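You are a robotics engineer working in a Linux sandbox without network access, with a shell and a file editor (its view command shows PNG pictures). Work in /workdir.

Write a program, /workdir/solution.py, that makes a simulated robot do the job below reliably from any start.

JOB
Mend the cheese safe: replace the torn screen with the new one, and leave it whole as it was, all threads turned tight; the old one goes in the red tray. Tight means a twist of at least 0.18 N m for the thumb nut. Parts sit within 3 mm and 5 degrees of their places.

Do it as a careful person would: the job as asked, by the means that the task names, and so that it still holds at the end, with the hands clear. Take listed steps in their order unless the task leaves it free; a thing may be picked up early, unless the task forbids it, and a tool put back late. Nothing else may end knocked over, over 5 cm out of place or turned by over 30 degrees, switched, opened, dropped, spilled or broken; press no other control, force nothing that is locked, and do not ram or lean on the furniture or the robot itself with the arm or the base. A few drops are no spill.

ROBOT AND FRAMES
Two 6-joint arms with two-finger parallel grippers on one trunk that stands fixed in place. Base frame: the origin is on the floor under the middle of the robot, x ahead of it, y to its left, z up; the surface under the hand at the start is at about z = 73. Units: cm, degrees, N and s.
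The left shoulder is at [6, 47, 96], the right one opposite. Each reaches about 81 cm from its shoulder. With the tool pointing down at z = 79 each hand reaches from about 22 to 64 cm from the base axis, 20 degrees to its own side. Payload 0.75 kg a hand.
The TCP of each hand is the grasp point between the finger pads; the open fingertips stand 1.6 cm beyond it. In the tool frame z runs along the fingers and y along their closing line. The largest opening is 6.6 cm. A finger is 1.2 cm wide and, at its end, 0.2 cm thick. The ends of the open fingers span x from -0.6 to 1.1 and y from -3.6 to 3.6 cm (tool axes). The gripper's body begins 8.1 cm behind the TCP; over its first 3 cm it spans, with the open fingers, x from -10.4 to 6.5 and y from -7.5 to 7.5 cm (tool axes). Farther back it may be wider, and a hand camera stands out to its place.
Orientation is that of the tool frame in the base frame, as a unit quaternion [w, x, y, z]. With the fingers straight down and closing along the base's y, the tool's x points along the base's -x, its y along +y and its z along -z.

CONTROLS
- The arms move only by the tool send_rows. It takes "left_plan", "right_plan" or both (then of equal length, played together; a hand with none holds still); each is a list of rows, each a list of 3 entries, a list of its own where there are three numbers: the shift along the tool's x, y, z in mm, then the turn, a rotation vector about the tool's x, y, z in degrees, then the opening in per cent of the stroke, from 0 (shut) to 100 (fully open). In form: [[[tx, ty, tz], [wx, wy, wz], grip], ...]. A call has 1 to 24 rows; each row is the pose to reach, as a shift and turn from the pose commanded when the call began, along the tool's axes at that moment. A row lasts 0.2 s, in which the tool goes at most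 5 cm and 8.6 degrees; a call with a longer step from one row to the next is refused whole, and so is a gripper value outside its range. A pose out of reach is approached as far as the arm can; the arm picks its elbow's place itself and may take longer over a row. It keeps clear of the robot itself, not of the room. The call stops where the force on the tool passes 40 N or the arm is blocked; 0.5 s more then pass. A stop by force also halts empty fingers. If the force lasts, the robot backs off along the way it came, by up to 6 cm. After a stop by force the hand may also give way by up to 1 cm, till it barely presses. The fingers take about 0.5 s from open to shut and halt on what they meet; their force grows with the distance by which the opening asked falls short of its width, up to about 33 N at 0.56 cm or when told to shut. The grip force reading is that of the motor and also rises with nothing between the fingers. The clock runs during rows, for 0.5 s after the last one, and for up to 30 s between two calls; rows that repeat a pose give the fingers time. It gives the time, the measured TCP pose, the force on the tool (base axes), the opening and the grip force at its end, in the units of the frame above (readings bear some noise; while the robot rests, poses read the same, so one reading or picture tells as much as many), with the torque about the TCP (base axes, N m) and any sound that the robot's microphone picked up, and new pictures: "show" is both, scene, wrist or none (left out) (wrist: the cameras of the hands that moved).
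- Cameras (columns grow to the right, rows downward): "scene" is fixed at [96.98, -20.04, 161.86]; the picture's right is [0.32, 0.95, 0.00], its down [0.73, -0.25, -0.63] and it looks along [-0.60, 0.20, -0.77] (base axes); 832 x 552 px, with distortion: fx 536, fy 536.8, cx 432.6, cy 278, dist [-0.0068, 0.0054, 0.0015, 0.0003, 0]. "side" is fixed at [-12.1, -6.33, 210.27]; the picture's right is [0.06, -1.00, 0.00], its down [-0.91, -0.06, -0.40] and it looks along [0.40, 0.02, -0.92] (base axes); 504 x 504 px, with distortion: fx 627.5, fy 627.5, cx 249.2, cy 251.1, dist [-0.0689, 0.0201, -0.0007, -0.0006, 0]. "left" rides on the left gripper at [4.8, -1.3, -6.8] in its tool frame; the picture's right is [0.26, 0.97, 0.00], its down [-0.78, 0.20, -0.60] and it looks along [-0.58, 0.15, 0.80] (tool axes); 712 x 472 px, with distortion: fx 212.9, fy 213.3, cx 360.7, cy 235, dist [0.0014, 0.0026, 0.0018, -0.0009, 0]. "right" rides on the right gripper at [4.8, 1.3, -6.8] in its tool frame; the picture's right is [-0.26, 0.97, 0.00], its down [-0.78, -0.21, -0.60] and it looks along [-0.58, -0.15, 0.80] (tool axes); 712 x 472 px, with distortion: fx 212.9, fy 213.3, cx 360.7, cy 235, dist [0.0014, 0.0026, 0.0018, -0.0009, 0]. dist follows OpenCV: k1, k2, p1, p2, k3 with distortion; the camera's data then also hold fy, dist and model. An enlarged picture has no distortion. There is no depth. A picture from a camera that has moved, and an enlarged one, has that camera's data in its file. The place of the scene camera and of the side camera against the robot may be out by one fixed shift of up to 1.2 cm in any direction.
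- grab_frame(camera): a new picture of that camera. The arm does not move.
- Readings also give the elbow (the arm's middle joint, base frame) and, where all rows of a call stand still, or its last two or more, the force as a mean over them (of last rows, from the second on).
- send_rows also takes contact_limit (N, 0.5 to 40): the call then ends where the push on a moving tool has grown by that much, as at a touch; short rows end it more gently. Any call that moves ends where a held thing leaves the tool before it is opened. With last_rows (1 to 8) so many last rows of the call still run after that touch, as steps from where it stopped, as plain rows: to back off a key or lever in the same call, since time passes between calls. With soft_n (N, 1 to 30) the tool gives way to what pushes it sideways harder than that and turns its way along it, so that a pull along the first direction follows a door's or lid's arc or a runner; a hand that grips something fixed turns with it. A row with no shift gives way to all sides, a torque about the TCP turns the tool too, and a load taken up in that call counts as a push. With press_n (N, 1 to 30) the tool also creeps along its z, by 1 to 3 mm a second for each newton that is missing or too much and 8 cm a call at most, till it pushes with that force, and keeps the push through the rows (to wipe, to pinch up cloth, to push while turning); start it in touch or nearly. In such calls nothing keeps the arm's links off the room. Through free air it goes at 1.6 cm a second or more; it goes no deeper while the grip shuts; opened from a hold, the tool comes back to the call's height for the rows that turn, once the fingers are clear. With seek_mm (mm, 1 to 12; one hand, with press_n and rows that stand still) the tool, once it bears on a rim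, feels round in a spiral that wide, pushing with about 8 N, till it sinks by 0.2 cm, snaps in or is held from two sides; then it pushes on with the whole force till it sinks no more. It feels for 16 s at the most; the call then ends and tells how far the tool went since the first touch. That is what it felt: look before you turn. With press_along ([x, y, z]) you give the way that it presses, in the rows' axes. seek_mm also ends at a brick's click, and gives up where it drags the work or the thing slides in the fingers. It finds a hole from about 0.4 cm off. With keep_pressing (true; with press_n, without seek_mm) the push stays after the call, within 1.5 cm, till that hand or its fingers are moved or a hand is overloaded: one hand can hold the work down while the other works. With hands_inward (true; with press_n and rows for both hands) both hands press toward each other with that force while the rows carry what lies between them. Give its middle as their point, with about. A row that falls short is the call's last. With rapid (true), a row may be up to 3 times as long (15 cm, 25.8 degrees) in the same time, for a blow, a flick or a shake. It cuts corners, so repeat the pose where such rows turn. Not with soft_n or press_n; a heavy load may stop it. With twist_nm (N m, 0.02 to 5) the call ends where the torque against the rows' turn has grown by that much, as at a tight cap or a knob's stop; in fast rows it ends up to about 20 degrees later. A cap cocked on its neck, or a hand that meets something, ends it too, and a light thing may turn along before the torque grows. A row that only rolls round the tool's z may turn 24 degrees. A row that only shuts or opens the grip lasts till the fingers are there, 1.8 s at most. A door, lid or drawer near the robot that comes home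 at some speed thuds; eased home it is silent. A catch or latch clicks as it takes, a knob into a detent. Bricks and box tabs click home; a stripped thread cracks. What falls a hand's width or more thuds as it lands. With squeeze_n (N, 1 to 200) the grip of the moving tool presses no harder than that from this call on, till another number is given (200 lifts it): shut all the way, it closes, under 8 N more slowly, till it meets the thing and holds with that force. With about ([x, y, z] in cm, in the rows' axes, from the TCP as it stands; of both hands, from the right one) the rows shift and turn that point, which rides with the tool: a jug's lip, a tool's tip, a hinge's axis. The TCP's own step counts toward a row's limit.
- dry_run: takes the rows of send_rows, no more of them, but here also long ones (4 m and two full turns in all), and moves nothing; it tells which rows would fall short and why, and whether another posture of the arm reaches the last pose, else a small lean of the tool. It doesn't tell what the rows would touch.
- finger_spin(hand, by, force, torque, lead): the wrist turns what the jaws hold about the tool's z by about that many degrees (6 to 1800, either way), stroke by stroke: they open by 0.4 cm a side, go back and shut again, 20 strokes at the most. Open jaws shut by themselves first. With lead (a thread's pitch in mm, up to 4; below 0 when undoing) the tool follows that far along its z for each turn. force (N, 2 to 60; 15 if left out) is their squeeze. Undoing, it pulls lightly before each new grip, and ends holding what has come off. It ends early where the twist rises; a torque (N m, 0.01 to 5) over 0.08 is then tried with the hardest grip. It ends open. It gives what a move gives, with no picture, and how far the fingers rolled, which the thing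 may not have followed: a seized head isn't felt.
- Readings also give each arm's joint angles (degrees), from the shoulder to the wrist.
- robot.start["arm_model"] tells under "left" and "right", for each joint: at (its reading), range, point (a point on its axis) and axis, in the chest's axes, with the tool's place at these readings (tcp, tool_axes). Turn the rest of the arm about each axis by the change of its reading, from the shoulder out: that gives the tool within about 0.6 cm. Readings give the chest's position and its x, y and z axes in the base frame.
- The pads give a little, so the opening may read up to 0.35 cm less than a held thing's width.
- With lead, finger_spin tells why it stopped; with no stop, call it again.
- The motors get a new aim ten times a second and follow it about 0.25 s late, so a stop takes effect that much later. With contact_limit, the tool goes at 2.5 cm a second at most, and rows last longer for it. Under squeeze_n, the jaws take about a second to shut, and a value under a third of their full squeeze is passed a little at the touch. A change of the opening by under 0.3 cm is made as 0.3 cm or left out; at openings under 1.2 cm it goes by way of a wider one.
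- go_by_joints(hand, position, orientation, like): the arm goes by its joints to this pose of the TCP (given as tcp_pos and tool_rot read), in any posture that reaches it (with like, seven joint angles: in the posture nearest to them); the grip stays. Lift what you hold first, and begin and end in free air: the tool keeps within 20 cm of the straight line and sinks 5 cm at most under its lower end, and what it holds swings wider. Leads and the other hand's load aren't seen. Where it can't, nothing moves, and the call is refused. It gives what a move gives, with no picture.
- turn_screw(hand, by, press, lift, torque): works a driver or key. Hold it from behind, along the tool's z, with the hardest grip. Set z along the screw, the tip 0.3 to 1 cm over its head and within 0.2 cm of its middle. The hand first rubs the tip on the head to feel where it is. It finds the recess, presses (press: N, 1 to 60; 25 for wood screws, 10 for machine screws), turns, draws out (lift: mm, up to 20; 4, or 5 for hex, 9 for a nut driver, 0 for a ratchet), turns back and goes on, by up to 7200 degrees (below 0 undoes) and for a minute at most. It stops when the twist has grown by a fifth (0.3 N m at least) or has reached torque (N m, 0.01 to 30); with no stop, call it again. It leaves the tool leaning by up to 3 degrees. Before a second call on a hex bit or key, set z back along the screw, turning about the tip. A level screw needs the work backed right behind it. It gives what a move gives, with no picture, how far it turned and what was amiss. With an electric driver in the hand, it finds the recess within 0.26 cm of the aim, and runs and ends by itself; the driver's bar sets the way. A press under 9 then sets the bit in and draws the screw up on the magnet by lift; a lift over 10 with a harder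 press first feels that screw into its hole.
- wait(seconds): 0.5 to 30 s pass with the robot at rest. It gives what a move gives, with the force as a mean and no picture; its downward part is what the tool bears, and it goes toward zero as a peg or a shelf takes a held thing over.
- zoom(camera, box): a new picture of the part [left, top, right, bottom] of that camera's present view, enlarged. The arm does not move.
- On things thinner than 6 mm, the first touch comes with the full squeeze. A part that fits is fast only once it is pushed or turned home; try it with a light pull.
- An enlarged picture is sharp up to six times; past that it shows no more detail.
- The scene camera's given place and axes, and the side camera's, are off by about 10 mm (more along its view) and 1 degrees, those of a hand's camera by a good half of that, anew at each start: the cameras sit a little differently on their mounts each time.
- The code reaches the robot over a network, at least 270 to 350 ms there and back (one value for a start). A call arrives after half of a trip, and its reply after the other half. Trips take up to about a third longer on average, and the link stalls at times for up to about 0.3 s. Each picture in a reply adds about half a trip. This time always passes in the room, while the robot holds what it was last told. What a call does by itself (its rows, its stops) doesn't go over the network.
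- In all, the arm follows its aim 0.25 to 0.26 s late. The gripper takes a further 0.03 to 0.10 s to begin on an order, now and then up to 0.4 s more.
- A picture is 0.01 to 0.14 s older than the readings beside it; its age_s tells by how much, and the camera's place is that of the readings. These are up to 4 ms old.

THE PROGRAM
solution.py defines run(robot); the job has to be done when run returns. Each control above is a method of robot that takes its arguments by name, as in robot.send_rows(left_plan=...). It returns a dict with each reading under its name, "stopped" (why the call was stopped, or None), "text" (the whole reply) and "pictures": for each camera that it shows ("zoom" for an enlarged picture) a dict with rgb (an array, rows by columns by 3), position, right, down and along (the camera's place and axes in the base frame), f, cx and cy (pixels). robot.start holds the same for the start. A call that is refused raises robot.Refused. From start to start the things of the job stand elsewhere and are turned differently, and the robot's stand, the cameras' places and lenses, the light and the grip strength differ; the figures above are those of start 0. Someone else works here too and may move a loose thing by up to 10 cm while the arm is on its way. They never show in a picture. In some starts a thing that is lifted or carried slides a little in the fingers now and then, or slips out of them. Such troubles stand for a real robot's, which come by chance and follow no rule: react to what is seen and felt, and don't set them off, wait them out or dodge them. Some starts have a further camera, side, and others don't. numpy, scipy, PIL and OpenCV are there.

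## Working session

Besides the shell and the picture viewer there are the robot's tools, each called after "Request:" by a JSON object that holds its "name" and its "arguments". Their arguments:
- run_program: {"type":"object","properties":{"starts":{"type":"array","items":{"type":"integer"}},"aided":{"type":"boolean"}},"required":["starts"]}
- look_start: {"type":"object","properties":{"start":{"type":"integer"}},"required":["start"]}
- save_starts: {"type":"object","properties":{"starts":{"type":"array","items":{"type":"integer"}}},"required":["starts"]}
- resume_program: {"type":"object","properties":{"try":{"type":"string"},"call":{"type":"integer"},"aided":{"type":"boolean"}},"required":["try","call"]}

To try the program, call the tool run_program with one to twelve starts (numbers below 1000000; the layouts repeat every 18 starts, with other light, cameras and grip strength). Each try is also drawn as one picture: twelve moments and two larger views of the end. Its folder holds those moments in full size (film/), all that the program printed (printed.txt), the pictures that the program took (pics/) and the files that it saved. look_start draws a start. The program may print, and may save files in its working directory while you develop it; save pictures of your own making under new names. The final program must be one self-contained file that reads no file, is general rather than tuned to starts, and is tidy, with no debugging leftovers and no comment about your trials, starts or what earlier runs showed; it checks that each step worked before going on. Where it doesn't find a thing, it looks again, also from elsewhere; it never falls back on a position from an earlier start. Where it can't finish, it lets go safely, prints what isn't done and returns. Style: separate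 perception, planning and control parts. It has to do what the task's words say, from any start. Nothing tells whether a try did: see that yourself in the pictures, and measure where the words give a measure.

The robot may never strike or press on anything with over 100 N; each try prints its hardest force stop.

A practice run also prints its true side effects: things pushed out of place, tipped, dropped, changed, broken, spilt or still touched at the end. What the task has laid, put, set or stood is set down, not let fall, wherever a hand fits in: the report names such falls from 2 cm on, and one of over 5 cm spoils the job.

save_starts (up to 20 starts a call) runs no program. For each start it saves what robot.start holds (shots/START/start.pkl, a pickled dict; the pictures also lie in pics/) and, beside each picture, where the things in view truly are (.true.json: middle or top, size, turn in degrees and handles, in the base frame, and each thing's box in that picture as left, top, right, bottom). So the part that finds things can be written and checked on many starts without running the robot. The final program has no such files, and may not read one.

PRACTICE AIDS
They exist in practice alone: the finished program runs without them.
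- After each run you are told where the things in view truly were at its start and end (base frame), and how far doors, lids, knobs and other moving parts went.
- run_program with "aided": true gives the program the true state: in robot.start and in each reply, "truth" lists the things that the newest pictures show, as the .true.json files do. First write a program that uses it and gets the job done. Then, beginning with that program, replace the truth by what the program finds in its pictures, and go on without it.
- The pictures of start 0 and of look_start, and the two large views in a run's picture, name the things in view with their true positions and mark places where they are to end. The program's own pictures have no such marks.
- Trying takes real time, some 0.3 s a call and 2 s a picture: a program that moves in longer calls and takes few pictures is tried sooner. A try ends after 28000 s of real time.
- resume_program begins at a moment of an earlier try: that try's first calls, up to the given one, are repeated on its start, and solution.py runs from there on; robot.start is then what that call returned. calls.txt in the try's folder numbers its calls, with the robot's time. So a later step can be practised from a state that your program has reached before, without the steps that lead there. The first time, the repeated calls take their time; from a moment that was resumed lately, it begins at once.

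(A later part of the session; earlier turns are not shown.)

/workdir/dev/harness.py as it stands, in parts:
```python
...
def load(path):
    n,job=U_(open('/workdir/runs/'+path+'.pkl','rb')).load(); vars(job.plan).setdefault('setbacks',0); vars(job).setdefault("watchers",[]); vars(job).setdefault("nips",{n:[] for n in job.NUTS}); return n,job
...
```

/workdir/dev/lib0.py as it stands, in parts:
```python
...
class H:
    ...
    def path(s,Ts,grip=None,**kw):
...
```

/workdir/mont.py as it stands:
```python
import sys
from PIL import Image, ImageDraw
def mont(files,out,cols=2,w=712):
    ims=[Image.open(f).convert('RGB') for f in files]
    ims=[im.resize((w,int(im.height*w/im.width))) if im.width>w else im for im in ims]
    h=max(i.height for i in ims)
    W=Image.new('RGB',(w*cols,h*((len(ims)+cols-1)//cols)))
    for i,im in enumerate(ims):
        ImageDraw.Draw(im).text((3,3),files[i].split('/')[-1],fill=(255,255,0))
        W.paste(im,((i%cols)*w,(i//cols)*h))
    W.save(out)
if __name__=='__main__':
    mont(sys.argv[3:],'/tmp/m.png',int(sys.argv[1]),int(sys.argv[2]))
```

View /tmp/m.png

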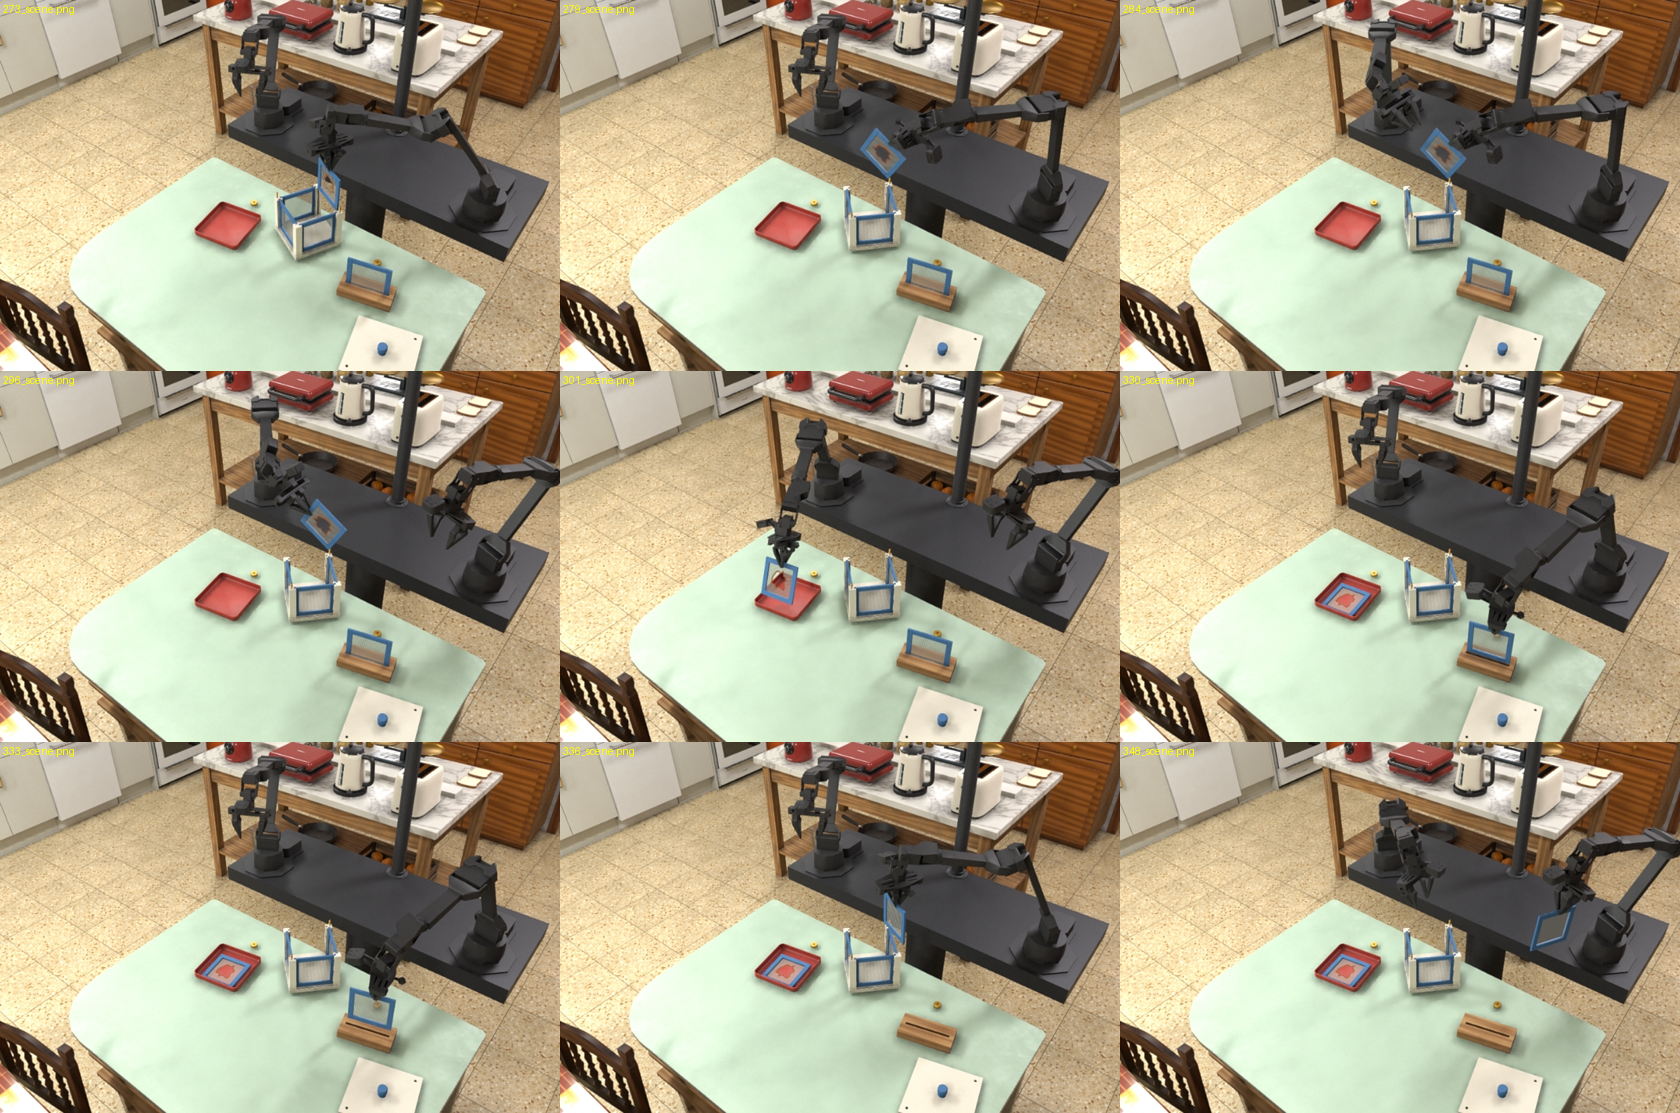

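```bash
cd /workdir; P=runs/055_start411/pics; python - <<'E'
from PIL import Image
P='runs/055_start411/pics/'
for n in ('078','273','279'):
    Image.open(P+n+'_scene.png').crop((330,150,630,400)).resize((566,472),Image.LANCZOS).save(f'/tmp/c{n}.png')
E
python mont.py 3 600 /tmp/c078.png /tmp/c273.png /tmp/c279.png $P/{267,270,272}_left.png; for n in 267 270 272; do cut -c1-150 $P/${n}_left.json; echo; done; grep -n "SCREEN_LIFT" src/*.py; cat src/f_plan.py | sed -n 1,250p
```

```text
{"position": [37.4, 9.71, 94.28], "right": [0.9852, -0.1636, -0.0511], "down": [-0.0975, -0.78, 0.6182], "along": [-0.141, -0.6041, -0.7843], "f": 212

{"position": [37.49, 9.59, 94.39], "right": [0.9859, -0.1597, -0.0508], "down": [-0.0947, -0.7808, 0.6175], "along": [-0.1383, -0.604, -0.7849], "f": 

{"position": [37.46, 9.82, 108.33], "right": [0.9833, -0.1746, -0.0523], "down": [-0.1057, -0.7801, 0.6167], "along": [-0.1485, -0.6008, -0.7855], "f"

src/b_shapes.py:148:SCREEN_THICK, SCREEN_HALF, SCREEN_TALL, SCREEN_LIFT = 0.68, 6.84, 12.9, 14.0
src/f_plan.py:387:        return Stand(safe @ SLOTS[slot] @ frame(rot_z(turn), (0, 0, short)), SCREEN_LIFT - short, around, spare)
src/i_job.py:488:        self.draw_out(side, name, grip, SCREEN_LIFT)
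# ======================================================================== planning

class Bulk:
    """Placed solids, merged for quick distance tests."""

    def __init__(self, placed):
        pairs = [(pose, solid) for pose, solids in placed for solid in solids]
        self.points = np.vstack([apply(pose, solid.wire) for pose, solid in pairs]).astype(np.float32)
        most = max(len(solid.planes) for _, solid in pairs)
        self.planes = np.stack([np.resize(solid.planes, (most, 4)) @ inv(pose) for pose, solid in pairs], 1)

    def distance(self, pose, points):
        """A lower bound on the distance to points that are given in a frame at `pose`."""
        planes = (self.planes @ pose).astype(np.float32)
        return float((planes[..., :3] @ points.T + planes[..., 3:]).max(0).min())

    def gap(self, pose, other):
        """How far this bulk, put at `pose`, stays from another."""
        return min(other.distance(pose, self.points), self.distance(inv(pose), other.points))


def upright_grip(height, deep, yaw, lean):
    """A hand's pose on an upright part: the pads at `height`, the fingertips `deep` below that."""
    aside, corner = 0.2 + abs(lean) / 400, 0.78 if lean > 0 else -0.23
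    reach = (deep - (corner - aside) * np.sin(np.radians(lean))) / np.cos(np.radians(lean))
    return frame(pointing(yaw, lean), (0, 0, height)) @ shift(-aside, 0, reach - FINGER_END)


def nut_grip(yaw, lean, raised=0.0):
    return upright_grip(NUT_MIDDLE, 0.7 + np.clip(raised, 0, 0.3), yaw, lean)


def lying_nut_grip(nut, yaw, lean):
    """A hand's pose on a nut, however that lies."""
    return shift(*apply(nut, (0, 0, NUT_MIDDLE))) @ upright_grip(0, 0.6 if tilt(nut) < 135 else 0.35, yaw, lean)


def knob_grip(yaw, lean):
    return upright_grip(KNOB_MIDDLE, 1.1, yaw, lean)


def bar_grip(along, lean, roll):
    """A hand's pose on a screen's top bar."""
    return frame(pointing(90, lean) @ rot_z(roll), (0, along, SCREEN_TALL - 0.75)) @ shift(z=1.25 - FINGER_END)


def on_top_bar(grip):
    return grip[2, 3] > SCREEN_TALL - 2


SIDE_GRIPS = [frame(rot([90 * way, 0, 0]), (0, 0, SCREEN_TALL / 2)) @ shift(z=SCREEN_HALF - SCREEN_TALL)
              @ bar_grip(0, 0, roll) for way in (-1, 1) for roll in (0, 180)]


# How a part is felt into place: the two ends that have to enter, how far they are swept across and along the line
# between them, how far the first is drawn in along that line, how much higher the second is held meanwhile, and how
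# far off in x and y an end may seem that truly is in. A nut's two ends are as good as one.
Fitting = namedtuple("Fitting", "ends across along inset rake slack")
NUT_FITTING = Fitting(np.array([(0, y, 0) for y in span(0.01)]), 0.27, 0.27, 0, 0, (0.45, 0.45))
ROOF_FITTING = Fitting(np.array([(*stud[:2, 3], 0) for stud in STUDS]), 0.28, 0.28, 0, 1.1, (0.7, 0.7))
SCREEN_FITTING = Fitting(np.array([(0, y, 0) for y in span(SCREEN_HALF)]), 0.35, 0, 0.22, 1.1, (0.33, 0.55))


def with_ends(fitting, offsets):
    """The pose that shifts a part's two ends by the given offsets."""
    half = fitting.ends[0]
    return frame(rot(np.degrees(np.cross(half, offsets[0] - offsets[1])) / (2 * half @ half)), np.mean(offsets, 0))


def sweep(fitting, lead, entered, height, count):
    """Row by row, the offsets of a part's ends while the leading end, or after it the other, is swept at a height.

    The sweeps begin at another side each time, and grow wider when many have been needed. An end that was drawn in
    is pushed out against its place before the other comes down, or that would catch on the rim.
    """
    along = fitting.ends[lead] / norm(fitting.ends[lead])
    across, rows = np.cross(along, UP), np.minimum(np.arange(1, 23), 20)[:, None]
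    swell = np.minimum(1, 1.2 * np.sin(rows * np.pi / 20))
    x, y = np.clip(count / 12 + 0.6, 1, 1.6) * swell * [wave(0.8 * rows + 2.1 * count) for wave in (np.sin, np.cos)]
    if entered:
        if fitting.inset:
            height = np.maximum(height, np.interp(rows, (4, 11), (0.35, -0.55)))
        both = (0.6 * fitting.along * y + 0.8 * fitting.inset * np.minimum(1, rows / 3)) * along
        ends = [both - 0.6 * UP, both + 1.15 * fitting.across * x * across + height * UP]
    else:
        both = fitting.across * x * across + (fitting.along * y - fitting.inset) * along + height * UP
        ends = [both, both + fitting.rake * UP]
    return np.roll(np.stack(ends, 1), lead, 1)


def raised(pose, *heights):
    return [shift(z=height) @ pose for height in heights]


def under_hand(pose):
    """The height of the lowest point of an open hand."""
    return min(apply(pose, solid.corners)[:, 2].min() for solid in hand(4.5).bulk)


def longest_run(flags):
    """The slice of the longest run of true values."""
    edges = np.flatnonzero(np.diff(np.r_[0, flags, 0].astype(int))).reshape(-1, 2)
    return slice(*max(edges, key=np.ptp, default=(0, 0)))


Strokes = namedtuple("Strokes", "side lean yaws helper")
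# Where a screen stands: its pose, its lift, what is around it, and the reach that is to be spared.
Stand = namedtuple("Stand", "pose lift around spare")


class Planner:
    """Chooses grips, places and routes that the arms can reach without meeting anything."""
    REACH, LIFT = 59.3, 3.6

    def __init__(self, world):
        self.world = world
        self.bare, self.setbacks = None, 0

    def bearing(self, side, point):
        return heading(point - self.world.arms[side].shoulder)

    def by_distance(self, point):
        """The arms, the nearer one first."""
        return sorted(self.world.arms, key=lambda side: norm(point - self.world.arms[side].shoulder))

    def posture(self, side, pose, spare=0.0):
        """The joint angles for a pose, or None where the arm cannot take it well, with some reach to spare."""
        arm = self.world.arms[side]
        if not 22 < arm.stretch(pose) < self.REACH - spare:
            return None
        joints = arm.posture(pose)
        margin = 8 + 5 * min(spare, 0)
        within = (joints > arm.limits[:, 0] + margin) & (joints < arm.limits[:, 1] - margin)
        return joints if within.all() and joints[4] > 18 and abs(joints[3]) < 100 else None

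    def reaches(self, side, poses, spare=0.0):
        """Whether an arm can go through the poses without turning its wrist round."""
        postures = []
        for pose in poses:
            postures.append(self.posture(side, pose, spare))
            if postures[-1] is None or abs(postures[-1] - postures[0]).max() > 120:
                return False
        return True

    def body(self, side):
        """A hand with what it holds, in its tool frame."""
        world = self.world
        return Bulk([(world.within(side, name), world.shape(name).bulk) for name in [side, *world.held(side)]])

    def room(self, side, without=()):
        """All that a hand must keep clear of."""
        world = self.world
        names = {*world.things, *world.arms} - {side, *world.held(side), *without}
        return Bulk([(np.eye(4), [ROBOT_BEAM])] + [(world.pose(name), world.shape(name).bulk) for name in names])

    def fits(self, side, poses, body, room, margin):
        return self.reaches(side, poses) and all(body.gap(pose, room) > margin for pose in poses)

    # -------------------------------------------------------------------- routes and views

    def overhead(self, side, pose, height):
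        """A pose raised to some height, and drawn in towards the shoulder as far as that takes."""
        inward = rot_z(self.bearing(side, pose[:3, 3])) @ (-1, 0, 0)
        pose = shift(z=max(height - pose[2, 3], 0)) @ pose
        for _ in range(20):
            if self.world.arms[side].stretch(pose) < self.REACH - 0.5:
                break
            pose = shift(*inward) @ pose
        return pose

    def swung(self, side, pose, spare, most):
        """A pose, swung about the pads' closing line as far as it takes to bring it within reach."""
        poses = (pose @ PADS @ frame(rot([0, way * angle, 0])) @ inv(PADS) for angle in range(most) for way in (-1, 1))
        return next((each for each in poses if self.world.arms[side].stretch(each) < self.REACH - spare), pose)

    def joint_path(self, side, stops):
        arm = self.world.arms[side]
        path = []
        for a, b in zip(stops, stops[1:]):
            first, last = arm.inverse(a), arm.inverse(b)
            count = int(max(abs(last - first).max() / 6, norm(b[:3, 3] - a[:3, 3]) / 3)) + 1
            path += [arm.forward(joints) for joints in np.linspace(first, last, count + 1)[1:]]
        return path

    def route(self, side, target, margin=3.0):
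        """Poses from where a hand is to `target`: directly if that is clear, else by a detour, or None."""
        start, body, room = self.world.pose(side), self.body(side), self.room(side)
        arm, ends = self.world.arms[side], [(pose[:3, 3], body.gap(pose, room)) for pose in (start, target)]

        def shortfall(pose):
            wanted = min(margin, *(gap - 0.2 + 0.15 * norm(pose[:3, 3] - point) for point, gap in ends))
            return (wanted - body.gap(pose, room)) / max(wanted, 0.3)

        out, back = (self.overhead(side, pose @ shift(z=-9), 0) for pose in (start, target))
        detours = [[], [back], [out], [out, back]]
        for height in (97, 102, 107, 112, 117):
            up, over = self.overhead(side, start, height), self.overhead(side, target, height)
            detours += [[up], [over], [up, over]]
        detours += [[first, self.rest(side), last] for first, last in product((out, up), (back, over))]
        tried = []
        for detour in detours:
            if not all(arm.manages(stop, arm.posture(stop) - (0, 0, 0, 0, 4, 0)) for stop in detour):
                continue
            path = self.joint_path(side, [start, *detour, target])
            tried.append((max(map(shortfall, path)), path))
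            if tried[-1][0] <= 0:
                break
        worst, path = min(tried, key=lambda entry: entry[0])
        return path if worst < 0.55 else None

    def way_out(self, side):
        """The nearest pose above a hand that is well clear of everything."""
        pose, body, room = self.world.pose(side), self.body(side), self.room(side)
        ways = [self.overhead(side, self.swung(side, way, 0.5, 25), 0) for way in raised(pose, *range(0, 17, 2))]
        return next((way for way in ways if body.gap(way, room) > 2), ways[2])

    def rest(self, side, swing=0):
        """A pose out of the other arm's way, from which the hand's camera overlooks the table."""
        shoulder = self.world.arms[side].shoulder
        way = (swing - 25) * np.sign(shoulder[1])
        return frame(pointing(way, 15), shoulder + rot_z(way) @ (24, 0, 14))

    def view(self, side, target, distance, bearings=None, leans=range(10, 61, 5), rolls=(0,), past=()):
        """The route to the first clear pose from which a hand's camera sees `target` past some solids, or None."""
        body, room, eye = self.body(side), self.room(side), self.world.within(side, side + " camera")[:3, 3]
        around = target + np.array(ring(1, 0, 1))
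        for bearing, lean, roll in product(bearings or [self.bearing(side, target)], leans, rolls):
            pose = frame(pointing(bearing, lean) @ rot_z(roll), target) @ shift(z=-distance)
            if not hidden(past, apply(pose, eye), around).any() and self.fits(side, [pose], body, room, 2.5):
                path = self.route(side, pose)
                if path:
                    return path
        return None

    # -------------------------------------------------------------------- nuts and roof

    def strokes(self, nut):
        """Which hand turns a nut, how it leans, through which headings, and where the other holds the roof."""
        best = max((self.strokes_by(side, nut) for side in OTHER), key=lambda plan: len(plan.yaws) - plan.lean / 8)
        if len(best.yaws) < 6:
            raise Trouble(f"neither hand has room to turn {nut}")
        return best

    def strokes_by(self, side, nut):
        place, body = shift(*self.world.pose(nut)[:3, 3]), Bulk([(np.eye(4), hand(4.0).bulk)])
        safe, room = Bulk([(self.world.pose("safe"), ROOFED_SAFE.bulk)]), self.room(side, (nut, "safe", *OTHER))

        def clear(pose):
            return self.reaches(side, raised(pose, 0, 1)) and body.gap(pose, safe) > 0.3 and body.gap(pose, room) > 1.5
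```

View /tmp/m.png

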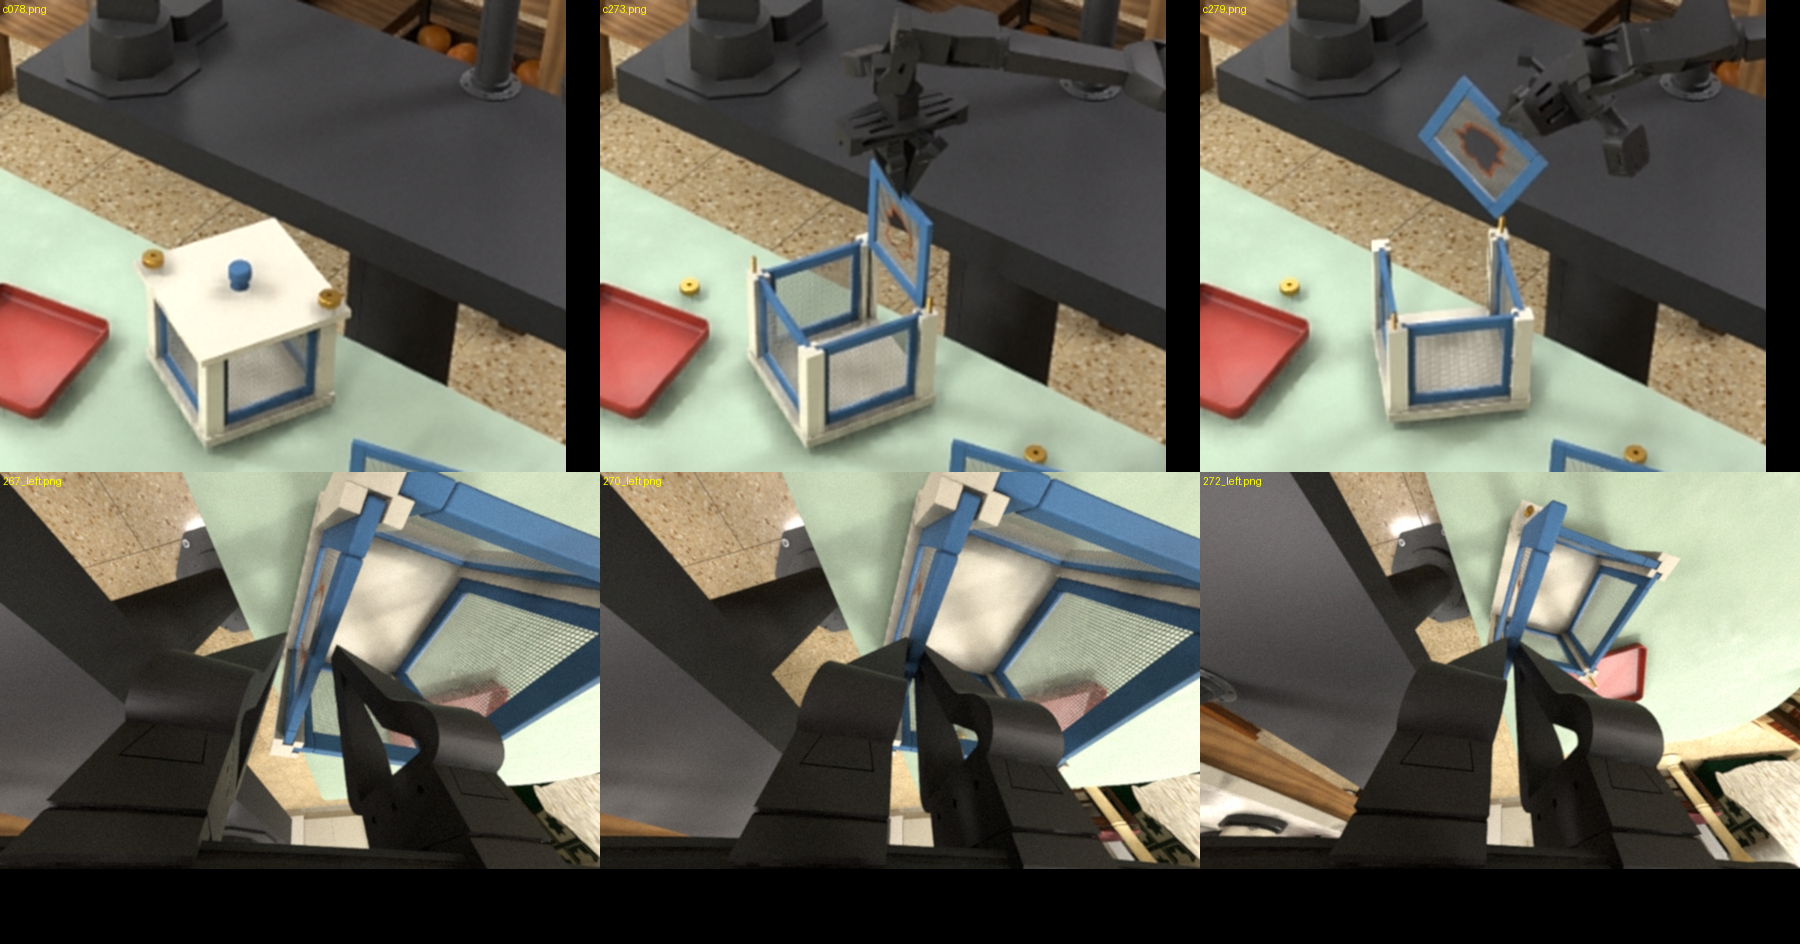

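```bash
cd /workdir; sed -n 250,470p src/f_plan.py
```

```text
        yaws = self.bearing(side, place[:3, 3]) + np.arange(-150, 151, 4)
        sweeps = {lean: yaws[longest_run([clear(place @ nut_grip(yaw, lean)) for yaw in yaws])]
                  for lean in range(0, 43, 6)}
        lean = max(sweeps, key=lambda lean: len(sweeps[lean]) - lean / 6)
        yaws, best = sweeps[lean], Strokes(side, lean, [], None)
        for helper in self.steadying(OTHER[side], place[:3, 3]):
            other = Bulk([(helper, hand(0.0).bulk)])
            free = yaws[longest_run([body.gap(place @ nut_grip(yaw, lean), other) > 2.2 for yaw in yaws])]
            if len(free) > 1.1 * len(best.yaws):
                best = Strokes(side, lean, free, inv(self.world.pose("safe")) @ helper)
            if len(best.yaws) >= 0.9 * len(yaws):
                break
        return best

    def steadying(self, side, away_from):
        """Poses in which shut fingers touch the roof, those far from a point first."""
        body, room = Bulk([(np.eye(4), hand(0.0).bulk)]), self.room(side, OTHER)
        points = sorted(apply(self.world.pose("safe"), ring(6.8, ROOF_TOP)), key=lambda point: -norm(point - away_from))
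        for point, lean, swing in product(points[:11], (45, 58, 30), (0, -30, 30)):
            pose = frame(pointing(self.bearing(side, point) + swing, lean), point) @ shift(-0.78, 0, -FINGER_END)
            if self.reaches(side, raised(pose, -1, 4)) and body.gap(shift(z=0.8) @ pose, room) > 0.7:
                yield pose

    def upright_hold(self, grip, name, goal, without=()):
        """An arm, its grip's yaw and lean for lifting a round part, and the place that `goal` finds for that grip.

        Returns None if there is no such grip.
        """
        place, body = self.world.pose(name), Bulk([(np.eye(4), hand(4.5).bulk)])
        rooms = {side: self.room(side, (name, self.world.root(name), "table", *OTHER, *without)) for side in OTHER}
        swings = [*np.roll((0, -25, 25), self.setbacks), -50, 50, -75, 75]
        leans = sorted(range(-36 * (tilt(place) > 20), 43, 6), key=abs)
        for spare, lean, side, swing in product((3, 1.5, 0), leans, self.by_distance(place[:3, 3]), swings):
            yaw = self.bearing(side, place[:3, 3]) + swing
            poses = raised(unturned(place) @ grip(yaw, lean), 0, self.LIFT)
            if self.reaches(side, poses, spare) and self.fits(side, poses, body, rooms[side], 1.5):
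                found = goal(side, inv(place) @ poses[0], spare)
                if found is not None:
                    return side, yaw, lean, found
        return None

    def lying_holds(self, side, nut):
        """The yaws and leans in which a hand can take up a nut, each with a measure of its risk."""
        pose, room = self.world.pose(nut), self.room(side, (nut, "table", *OTHER))
        body = Bulk([(np.eye(4), hand(4.3).bulk)])
        for yaw, lean in product(heading(pose[:3, 2]) + np.arange(0, 360, 6), (-36, *range(-30, 49, 6), 52)):
            poses = raised(lying_nut_grip(pose, yaw, lean), 0, self.LIFT, 7)
            if self.reaches(side, poses[:2], -1) and min(body.gap(each, room) for each in poses[:2]) > -0.3:
                cramped = 2 - min(2, *(body.gap(each, room) for each in poses))
                strained = not (-30 <= lean <= 48 and self.reaches(side, poses[:2]))
                aslant = poses[0][:3, 1] @ pose[:3, 2]
                yield yaw, lean, 15 * cramped ** 2 + 40 * strained + 200 * aslant ** 2

    def righting(self, nut):
        """How to take up a nut that lies awkwardly and leave it handy, as near upright as one turn of the hand can.

        Returns an arm, its grip's yaw and lean, and the place.
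        """
        pose, options = self.world.pose(nut), []
        for side in OTHER:
            for yaw, lean, risk in self.lying_holds(side, nut):
                ahead, _, up = rot_z(-yaw) @ pose[:3, 2]
                for slant in heading((up, ahead)) + np.array([-360, 0, 360]):
                    last = np.clip(lean + slant, -30, 48)
                    cost = max(abs(slant + lean - last), 10) + (lean ** 2 + last ** 2) / 500
                    options.append((cost + risk, side, yaw, lean, last))
        for _, side, yaw, lean, last in sorted(options)[:30]:
            grip = inv(pose) @ lying_nut_grip(pose, yaw, lean)
            rest = resting(NUT.solids, rot([0, lean - last, 0]) @ rot_z(-yaw) @ pose[:3, :3])
            place = self.parking(side, nut, grip, shift(z=max(-under_hand(rest @ grip), 0)) @ rest)
            if place is not None:
                return side, yaw, lean, place
        raise Trouble(f"neither hand can take the {nut}")

    def setting(self, side, grip, places, lift, without, spare):
        """The first of some places at which a hand can put down what it holds by `grip`."""
        body, room = Bulk([(np.eye(4), hand(4.5).bulk)]), self.room(side, (*without, OTHER[side]))
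        return next((place for place in places if self.reaches(side, raised(place @ grip, lift), spare)
                     and self.fits(side, raised(place @ grip, 0, lift), body, room, 0.25)), None)

    def spots(self, side, facing, half):
        """Places on the bare table for a square of some half width: first those handy, inland and near the safe."""
        offsets = GRID - self.world.arms[side].shoulder[:2]
        bearings, reach = np.degrees(np.arctan2(offsets[..., 1], offsets[..., 0])), norm(offsets, axis=-1)
        merit = np.minimum(inland(self.bare), 14) / 4 - norm(GRID - self.world.pose("safe")[:2, 3], axis=-1) / 10
        merit -= abs(reach - 44) / 12 + np.maximum(reach - 55, 0) / 2
        bare, spots = np.pad(self.bare, 20), []
        for yaw in range(0, 360, 15):
            cells = np.round(apply(frame(rot_z(yaw)), ring(half, 0, 6) + ring(half / 2, 0))[:, :2] + 20).astype(int)
            free = np.min([bare[x:x + len(GRID), y:y + GRID.shape[1]] for x, y in cells], 0)
            swing = wrap(yaw + facing - bearings)
            score = merit + np.minimum(free, 5) - abs(swing) / 50
            usable = (free > 1.9) & (abs(swing) < 80) & (reach < 75)
            spots += [(score[x, y], *GRID[x, y], yaw) for x, y in np.argwhere(usable) if x % 2 == y % 2 == 0]
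        return [frame(rot_z(yaw), (x, y, 0)) for _, x, y, yaw in sorted(spots, reverse=True)]

    def parking(self, side, name, grip, rest=np.eye(4)):
        """A place on the bare table for a thing that is held by `grip`, or None. A wide thing may overhang a little."""
        half = extent(self.world.shape(name))[0]
        body = Bulk([(rest, self.world.shape(name).bulk), (rest @ grip, hand(4.5).bulk)])
        room = self.room(side, (name, "table", OTHER[side]))
        if under_hand(rest @ grip) < -0.3:
            return None
        for share, margin in ((1, 3), (0.8, 2.5), (0.65, 1.8)):
            for spot in self.spots(side, heading((rest @ grip)[:3, 1]) - 90, share * half):
                place = self.world.pose("table") @ spot
                if self.reaches(side, raised(place @ rest @ grip, 0, 8)) and body.gap(place, room) > margin:
                    return place @ rest
        return None

    # -------------------------------------------------------------------- screens

    def screen_hold(self, side, stands):
        """The plainest grip on a screen's top bar with which an arm can lift it out of each of some stands, or None."""
        body, found = Bulk([(np.eye(4), hand(2.5).bulk)]), []
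        grips = product(np.arange(-4, 4.1, 1), range(-60, 61, 5), (0, 180))
        for cost, *way in sorted((4 * abs(along) + abs(lean), along, lean, roll) for along, lean, roll in grips):
            if found and cost > found[0][0]:
                break
            grip = bar_grip(*way)
            if all(self.can_lift(side, stand, grip, body) for stand in stands):
                twist = max(abs(self.posture(side, stand.pose @ grip)[5]) for stand in stands)
                found = sorted(found + [(cost + twist / 12, grip)], key=lambda entry: entry[0])
        return found[0][1] if found else None

    def can_lift(self, side, stand, grip, body):
        """Whether an arm can take a screen in and out of a stand in some grip."""
        pose = stand.pose @ grip
        return self.reaches(side, raised(pose, stand.lift, 0), stand.spare) and body.gap(pose, stand.around) > 0.5

    def slot_stand(self, slot, turn=0, short=0.0, spare=0.0):
        """One of the safe's slots as a stand, in which the screen is held `short` of its seat."""
        safe, others = self.world.pose("safe"), ("safe", "torn screen", "new screen", *OTHER)
        screens = [part for other in range(4) if other != slot for part in moved(SCREEN.bulk, SLOTS[other])]
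        around = Bulk([(safe, SAFE_FRAME + screens)] + [(self.world.pose(name), self.world.shape(name).bulk)
                                                        for name in self.world.things if name not in others])
        return Stand(safe @ SLOTS[slot] @ frame(rot_z(turn), (0, 0, short)), SCREEN_LIFT - short, around, spare)

    def entry_stands(self, slot):
        """Ways of putting a screen into a slot, the easiest first."""
        for short, spare in ((0, 2.7), (0, 1.5), (0.7, 2.7), (0, 0.5), (0.7, 0.5), (1.4, 1.5), (1.4, 0), (2.5, 0)):
            for turn in (0, 180):
                yield self.slot_stand(slot, turn, short, spare)

    def entry_hold(self, slot, name, sides):
        """An arm and a grip that can put a screen into a slot, and take it from the holder if it stands there."""
        pose = self.world.pose(name)
        for stand, side in product(self.entry_stands(slot), sides):
            holder = [Stand(pose, 3, self.room(side, (name, OTHER[side])), 0)] * (self.world.root(name) == "holder")
            grip = self.screen_hold(side, holder + [stand])
            if grip is not None:
                return side, grip
        raise Trouble("neither hand can bring the new screen to the safe")

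    def entry(self, slot, side, grip):
        """The pose on the safe down to which an arm can slide a screen that it holds by `grip`, or None."""
        body = Bulk([(np.eye(4), hand(2.5).bulk)])
        if on_top_bar(grip):
            for stand in self.entry_stands(slot):
                if self.can_lift(side, stand._replace(spare=stand.spare - 0.4), grip, body):
                    return inv(self.world.pose("safe")) @ stand.pose
        return None

    def handover(self, giver, grip, grips):
        """A screen's pose between the hands, and the one of some grips in which the other hand takes it there."""
        taker, body = OTHER[giver], Bulk([(np.eye(4), hand(4.0).bulk)])
        loaded, room = self.body(giver), self.room(giver, OTHER)
        grips = [each for each in grips if body.gap(each, Bulk([(grip, hand(4.0).bulk)])) > 2]
        turns = [way * turn for turn in (45, 30, 60, 90, 135, 120, 150, 0, 180) for way in (1, -1)]
        for pitch, x, y, z, turn, yaw in product((0, 40, -40, 90, -90), (36, 42, 30), (0, -6, 6), (105, 109), turns,
                                                 (0, 180)):
            screen = frame(rot([0, pitch, 0]) @ rot_z(yaw) @ rot([turn, 0, 0]), (x, y, z)) @ shift(z=-SCREEN_TALL / 2)
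            if self.fits(giver, [screen @ grip, screen @ grip @ shift(z=-5)], loaded, room, 3):
                for each in grips:
                    taking = screen @ each
                    if (self.fits(taker, [taking, taking @ shift(z=-7)], body, room, 3)
                            and abs(self.posture(taker, taking)[5]) < 100):
                        return screen, each
        raise Trouble("the hands cannot pass the screen to each other")

    def laying(self, side, grip):
        """How a hand that holds a screen by its side lays it in the tray, or None if it cannot.

        Returns the poses that bring the screen's far edge in and stand it on the tray's floor, and those in which
        the open hand lets the near edge down on its lower finger and draws that finger out.
        """
        tray, body = self.world.pose("tray"), Bulk([(np.eye(4), hand(4.0).bulk)])
        room, length = self.room(side, ("tray", "table", OTHER[side])), 2 * SCREEN_HALF
        askew = min((inv(plain) @ grip for plain in SIDE_GRIPS), key=lambda pose: norm(turn_of(pose)))
        if norm(askew[:3, 3]) > 3:
            return None
        facing = self.bearing(side, tray[:3, 3]) - heading(tray[:3, 0])
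        ways = sorted(range(0, 360, 90), key=lambda way: abs(wrap(way - facing)))
        far = (0, 0, length - 2 + FINGER_END)
        for share, way, slope, roll in product((1, 0.6, 0.2), ways, (55, 50, 60, 45, 65), (90, -90)):
            hinge = tray @ frame(rot_z(way)) @ shift(TRAY_INSIDE - 0.6, 0, TRAY_FLOOR)

            def leaning(angle, gap):
                edge = hinge @ frame(rot([0, angle, 0])) @ shift(-length) @ frame(rot([0, -angle, 0]))
                return edge @ frame(pointing(0, 90 - slope)) @ shift(-gap / 2, 0, 2 - FINGER_END) @ frame(rot_z(roll))

            def backed(pose, back, up):
                return shift(*hinge[:3, :3] @ (-back, 0, up)) @ pose

            standing = leaning(slope, SCREEN_THICK) @ frame(rot(share * turn_of(askew)), far)
            standing = standing @ shift(*-apply(inv(askew), far))
            entry = [backed(standing, *step) for step in ((1.5, 5), (1.5, 0.8), (0, 0.6), (0, -0.1))]
            lowest = np.degrees(np.arcsin((0.4 + 2 * np.sin(np.radians(slope))) / length))
            path = [leaning(angle, 4.0) for angle in np.linspace(slope - 7, lowest, 14)]
            path += [backed(path[-1], 0.25 * step, 0.04 * step) for step in range(1, 7)]
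            path += [path[-1] @ shift(z=-depth) for depth in (0.5, 1.5, 3, 5, 7)]
            if self.fits(side, entry + path[::4], body, room, 2):
                return entry, path
        return None
```

```bash
cd /workdir; grep -n wait runs/055_start412/calls.txt | tr '\n' ';'; echo; for s in 402 403 404 405 406 407 408 409 410 413; do echo $s $(grep wait runs/055_start$s/calls.txt | tr '\n' ';'); done; python - <<'E'
import glob,json,os
fs=sorted(glob.glob('runs/055_start412/pics/*.json'),key=lambda f:int(os.path.basename(f).split('_')[0]))
for f in fs:
    n=int(os.path.basename(f).split('_')[0])
    if 690<n<900:
        d=json.load(open(f)); print(os.path.basename(f)[:-5],[round(x) for x in d['position']],end='; ')
E
```

```text
562:562 1194.5 s wait;598:598 1331.7 s wait;648:648 1540.9 s wait;695:695 1751.2 s wait;724:724 1844.2 s wait;733:733 1864.2 s wait;744:744 1909.2 s wait;
402
403
404
405
406
407 224 508.8 s wait;
408 374 762.5 s wait;
409 690 1538.1 s wait;
410
413
692_left [38, 37, 86]; 694_left [63, 63, 86]; 696_left [50, 42, 89]; 698_left [45, 39, 86]; 701_left [38, 34, 94]; 704_scene [-31, 52, 147]; 705_right [21, -38, 116]; 706_left [21, 39, 116]; 707_side [146, -75, 188]; 709_left [35, 63, 86]; 711_left [48, 32, 95]; 713_left [27, 24, 98]; 716_scene [-31, 52, 147]; 717_right [24, -46, 115]; 718_left [23, 45, 116]; 719_side [146, -75, 188]; 722_left [29, 13, 99]; 724_left [52, 32, 89]; 726_left [44, 16, 99]; 729_scene [-31, 52, 147]; 730_right [16, -32, 115]; 731_left [16, 33, 116]; 732_side [146, -75, 188]; 735_left [41, 39, 89]; 738_left [38, 51, 79]; 740_left [40, 52, 90]; 742_left [34, 35, 100]; 744_left [46, 40, 86]; 746_left [63, 63, 86]; 750_left [38, 34, 94]; 752_left [45, 40, 86]; 754_scene [-31, 52, 147]; 755_right [21, -38, 116]; 756_left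 [20, 39, 116]; 757_side [146, -75, 188]; 759_left [35, 63, 86]; 761_left [48, 32, 96]; 763_left [46, 40, 86]; 767_left [52, 26, 89]; 769_left [53, 26, 85]; 771_left [52, 26, 83]; 783_left [34, 29, 86]; 785_left [34, 29, 82]; 789_left [32, 35, 89]; 792_left [30, 33, 85]; 795_left [39, 41, 90]; 797_left [39, 41, 86]; 802_left [32, 39, 85]; 804_left [34, 35, 85]; 807_left [35, 45, 87]; 809_left [35, 45, 82]; 811_left [35, 44, 80]; 815_left [35, 44, 80]; 817_left [35, 44, 83]; 820_left [47, 14, 100]; 822_left [47, 14, 100]; 823_right [33, 3, 96]; 827_left [47, 14, 100]; 828_right [47, -10, 96]; 830_left [47, 14, 99]; 831_right [47, -10, 96]; 833_left [47, 14, 98]; 834_right [47, -10, 96]; 836_left [47, 14, 97]; 837_right [47, -10, 96]; 839_left [47, 14, 97]; 840_right [47, -10, 96]; 842_left [47, 14, 97]; 843_right [47, -9, 96]; 845_left [47, 14, 96]; 846_right [47, -9, 96]; 849_left [47, 15, 100]; 854_right [39, -7, 94]; 859_left [48, 17, 101]; 861_left [48, 17, 96]; 863_left [48, 17, 94]; 864_left [46, 11, 94]; 867_left [46, 11, 93]; 870_left [46, 10, 94]; 873_left [46, 10, 93]; 877_left [46, 10, 94]; 880_left [46, 10, 93]; 883_left [46, 10, 93]; 886_left [46, 10, 93]; 889_left [46, 10, 93]; 892_left [46, 10, 93]; 895_left [46, 10, 93]; 898_left [46, 11, 93]; 
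```

```bash
cd /workdir; python - <<'E'
import glob,json,os
fs=sorted(glob.glob('runs/055_start412/pics/*.json'),key=lambda f:int(os.path.basename(f).split('_')[0]))
for f in fs:
    n=int(os.path.basename(f).split('_')[0])
    if 570<n<650:
        d=json.load(open(f)); print(os.path.basename(f)[:-5],[round(x) for x in d['position']],end='; ')
E
sed -n 545,566p runs/055_start412/calls.txt | tr '\n' ';'
```

```text
573_left [38, 14, 101]; 574_right [18, 3, 96]; 576_left [37, 14, 101]; 577_right [18, 3, 96]; 579_left [37, 14, 101]; 580_right [18, 3, 96]; 582_left [38, 14, 101]; 583_right [18, 3, 96]; 585_left [38, 14, 101]; 586_right [18, 3, 96]; 588_left [38, 13, 101]; 589_right [18, 3, 96]; 591_left [38, 13, 99]; 592_right [18, 3, 96]; 595_left [38, 13, 102]; 598_left [55, 51, 89]; 600_left [55, 52, 85]; 603_left [55, 52, 82]; 606_left [55, 51, 82]; 609_left [55, 52, 86]; 614_left [50, 39, 88]; 617_scene [-31, 52, 147]; 618_right [21, -38, 115]; 619_left [21, 38, 116]; 620_side [146, -75, 188]; 622_left [27, 25, 98]; 624_left [51, 32, 89]; 626_left [32, 37, 100]; 628_left [46, 40, 86]; 632_scene [-31, 52, 147]; 633_right [24, -45, 115]; 634_left [23, 46, 116]; 635_side [146, -75, 188]; 638_left [46, 31, 95]; 640_left [46, 40, 86]; 644_left [52, 24, 87]; 646_left [52, 25, 83]; 648_left [52, 25, 80]; 545 1165.7 s send_rows;546 1166.0 s grab_frame;547 1171.3 s send_rows;548 1176.8 s send_rows;549 1177.1 s grab_frame;550 1179.2 s send_rows;551 1179.5 s grab_frame;552 1181.3 s send_rows;553 1181.7 s grab_frame;554 1182.9 s send_rows;555 1184.6 s send_rows;556 1184.8 s grab_frame;557 1187.7 s send_rows;558 1188.7 s send_rows;559 1189.0 s grab_frame;560 1190.7 s send_rows;561 1193.1 s send_rows;562 1194.5 s wait;563 1196.8 s send_rows;564 1197.1 s grab_frame;565 1220.0 s send_rows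;566 1221.8 s send_rows;
```

```bash
cd /workdir; P=runs/055_start412/pics; python mont.py 3 600 $P/{603,606,609,614}_left.png $P/617_scene.png $P/620_side.png $P/{619,646,648}_left.png
```

```text
(no output)
```

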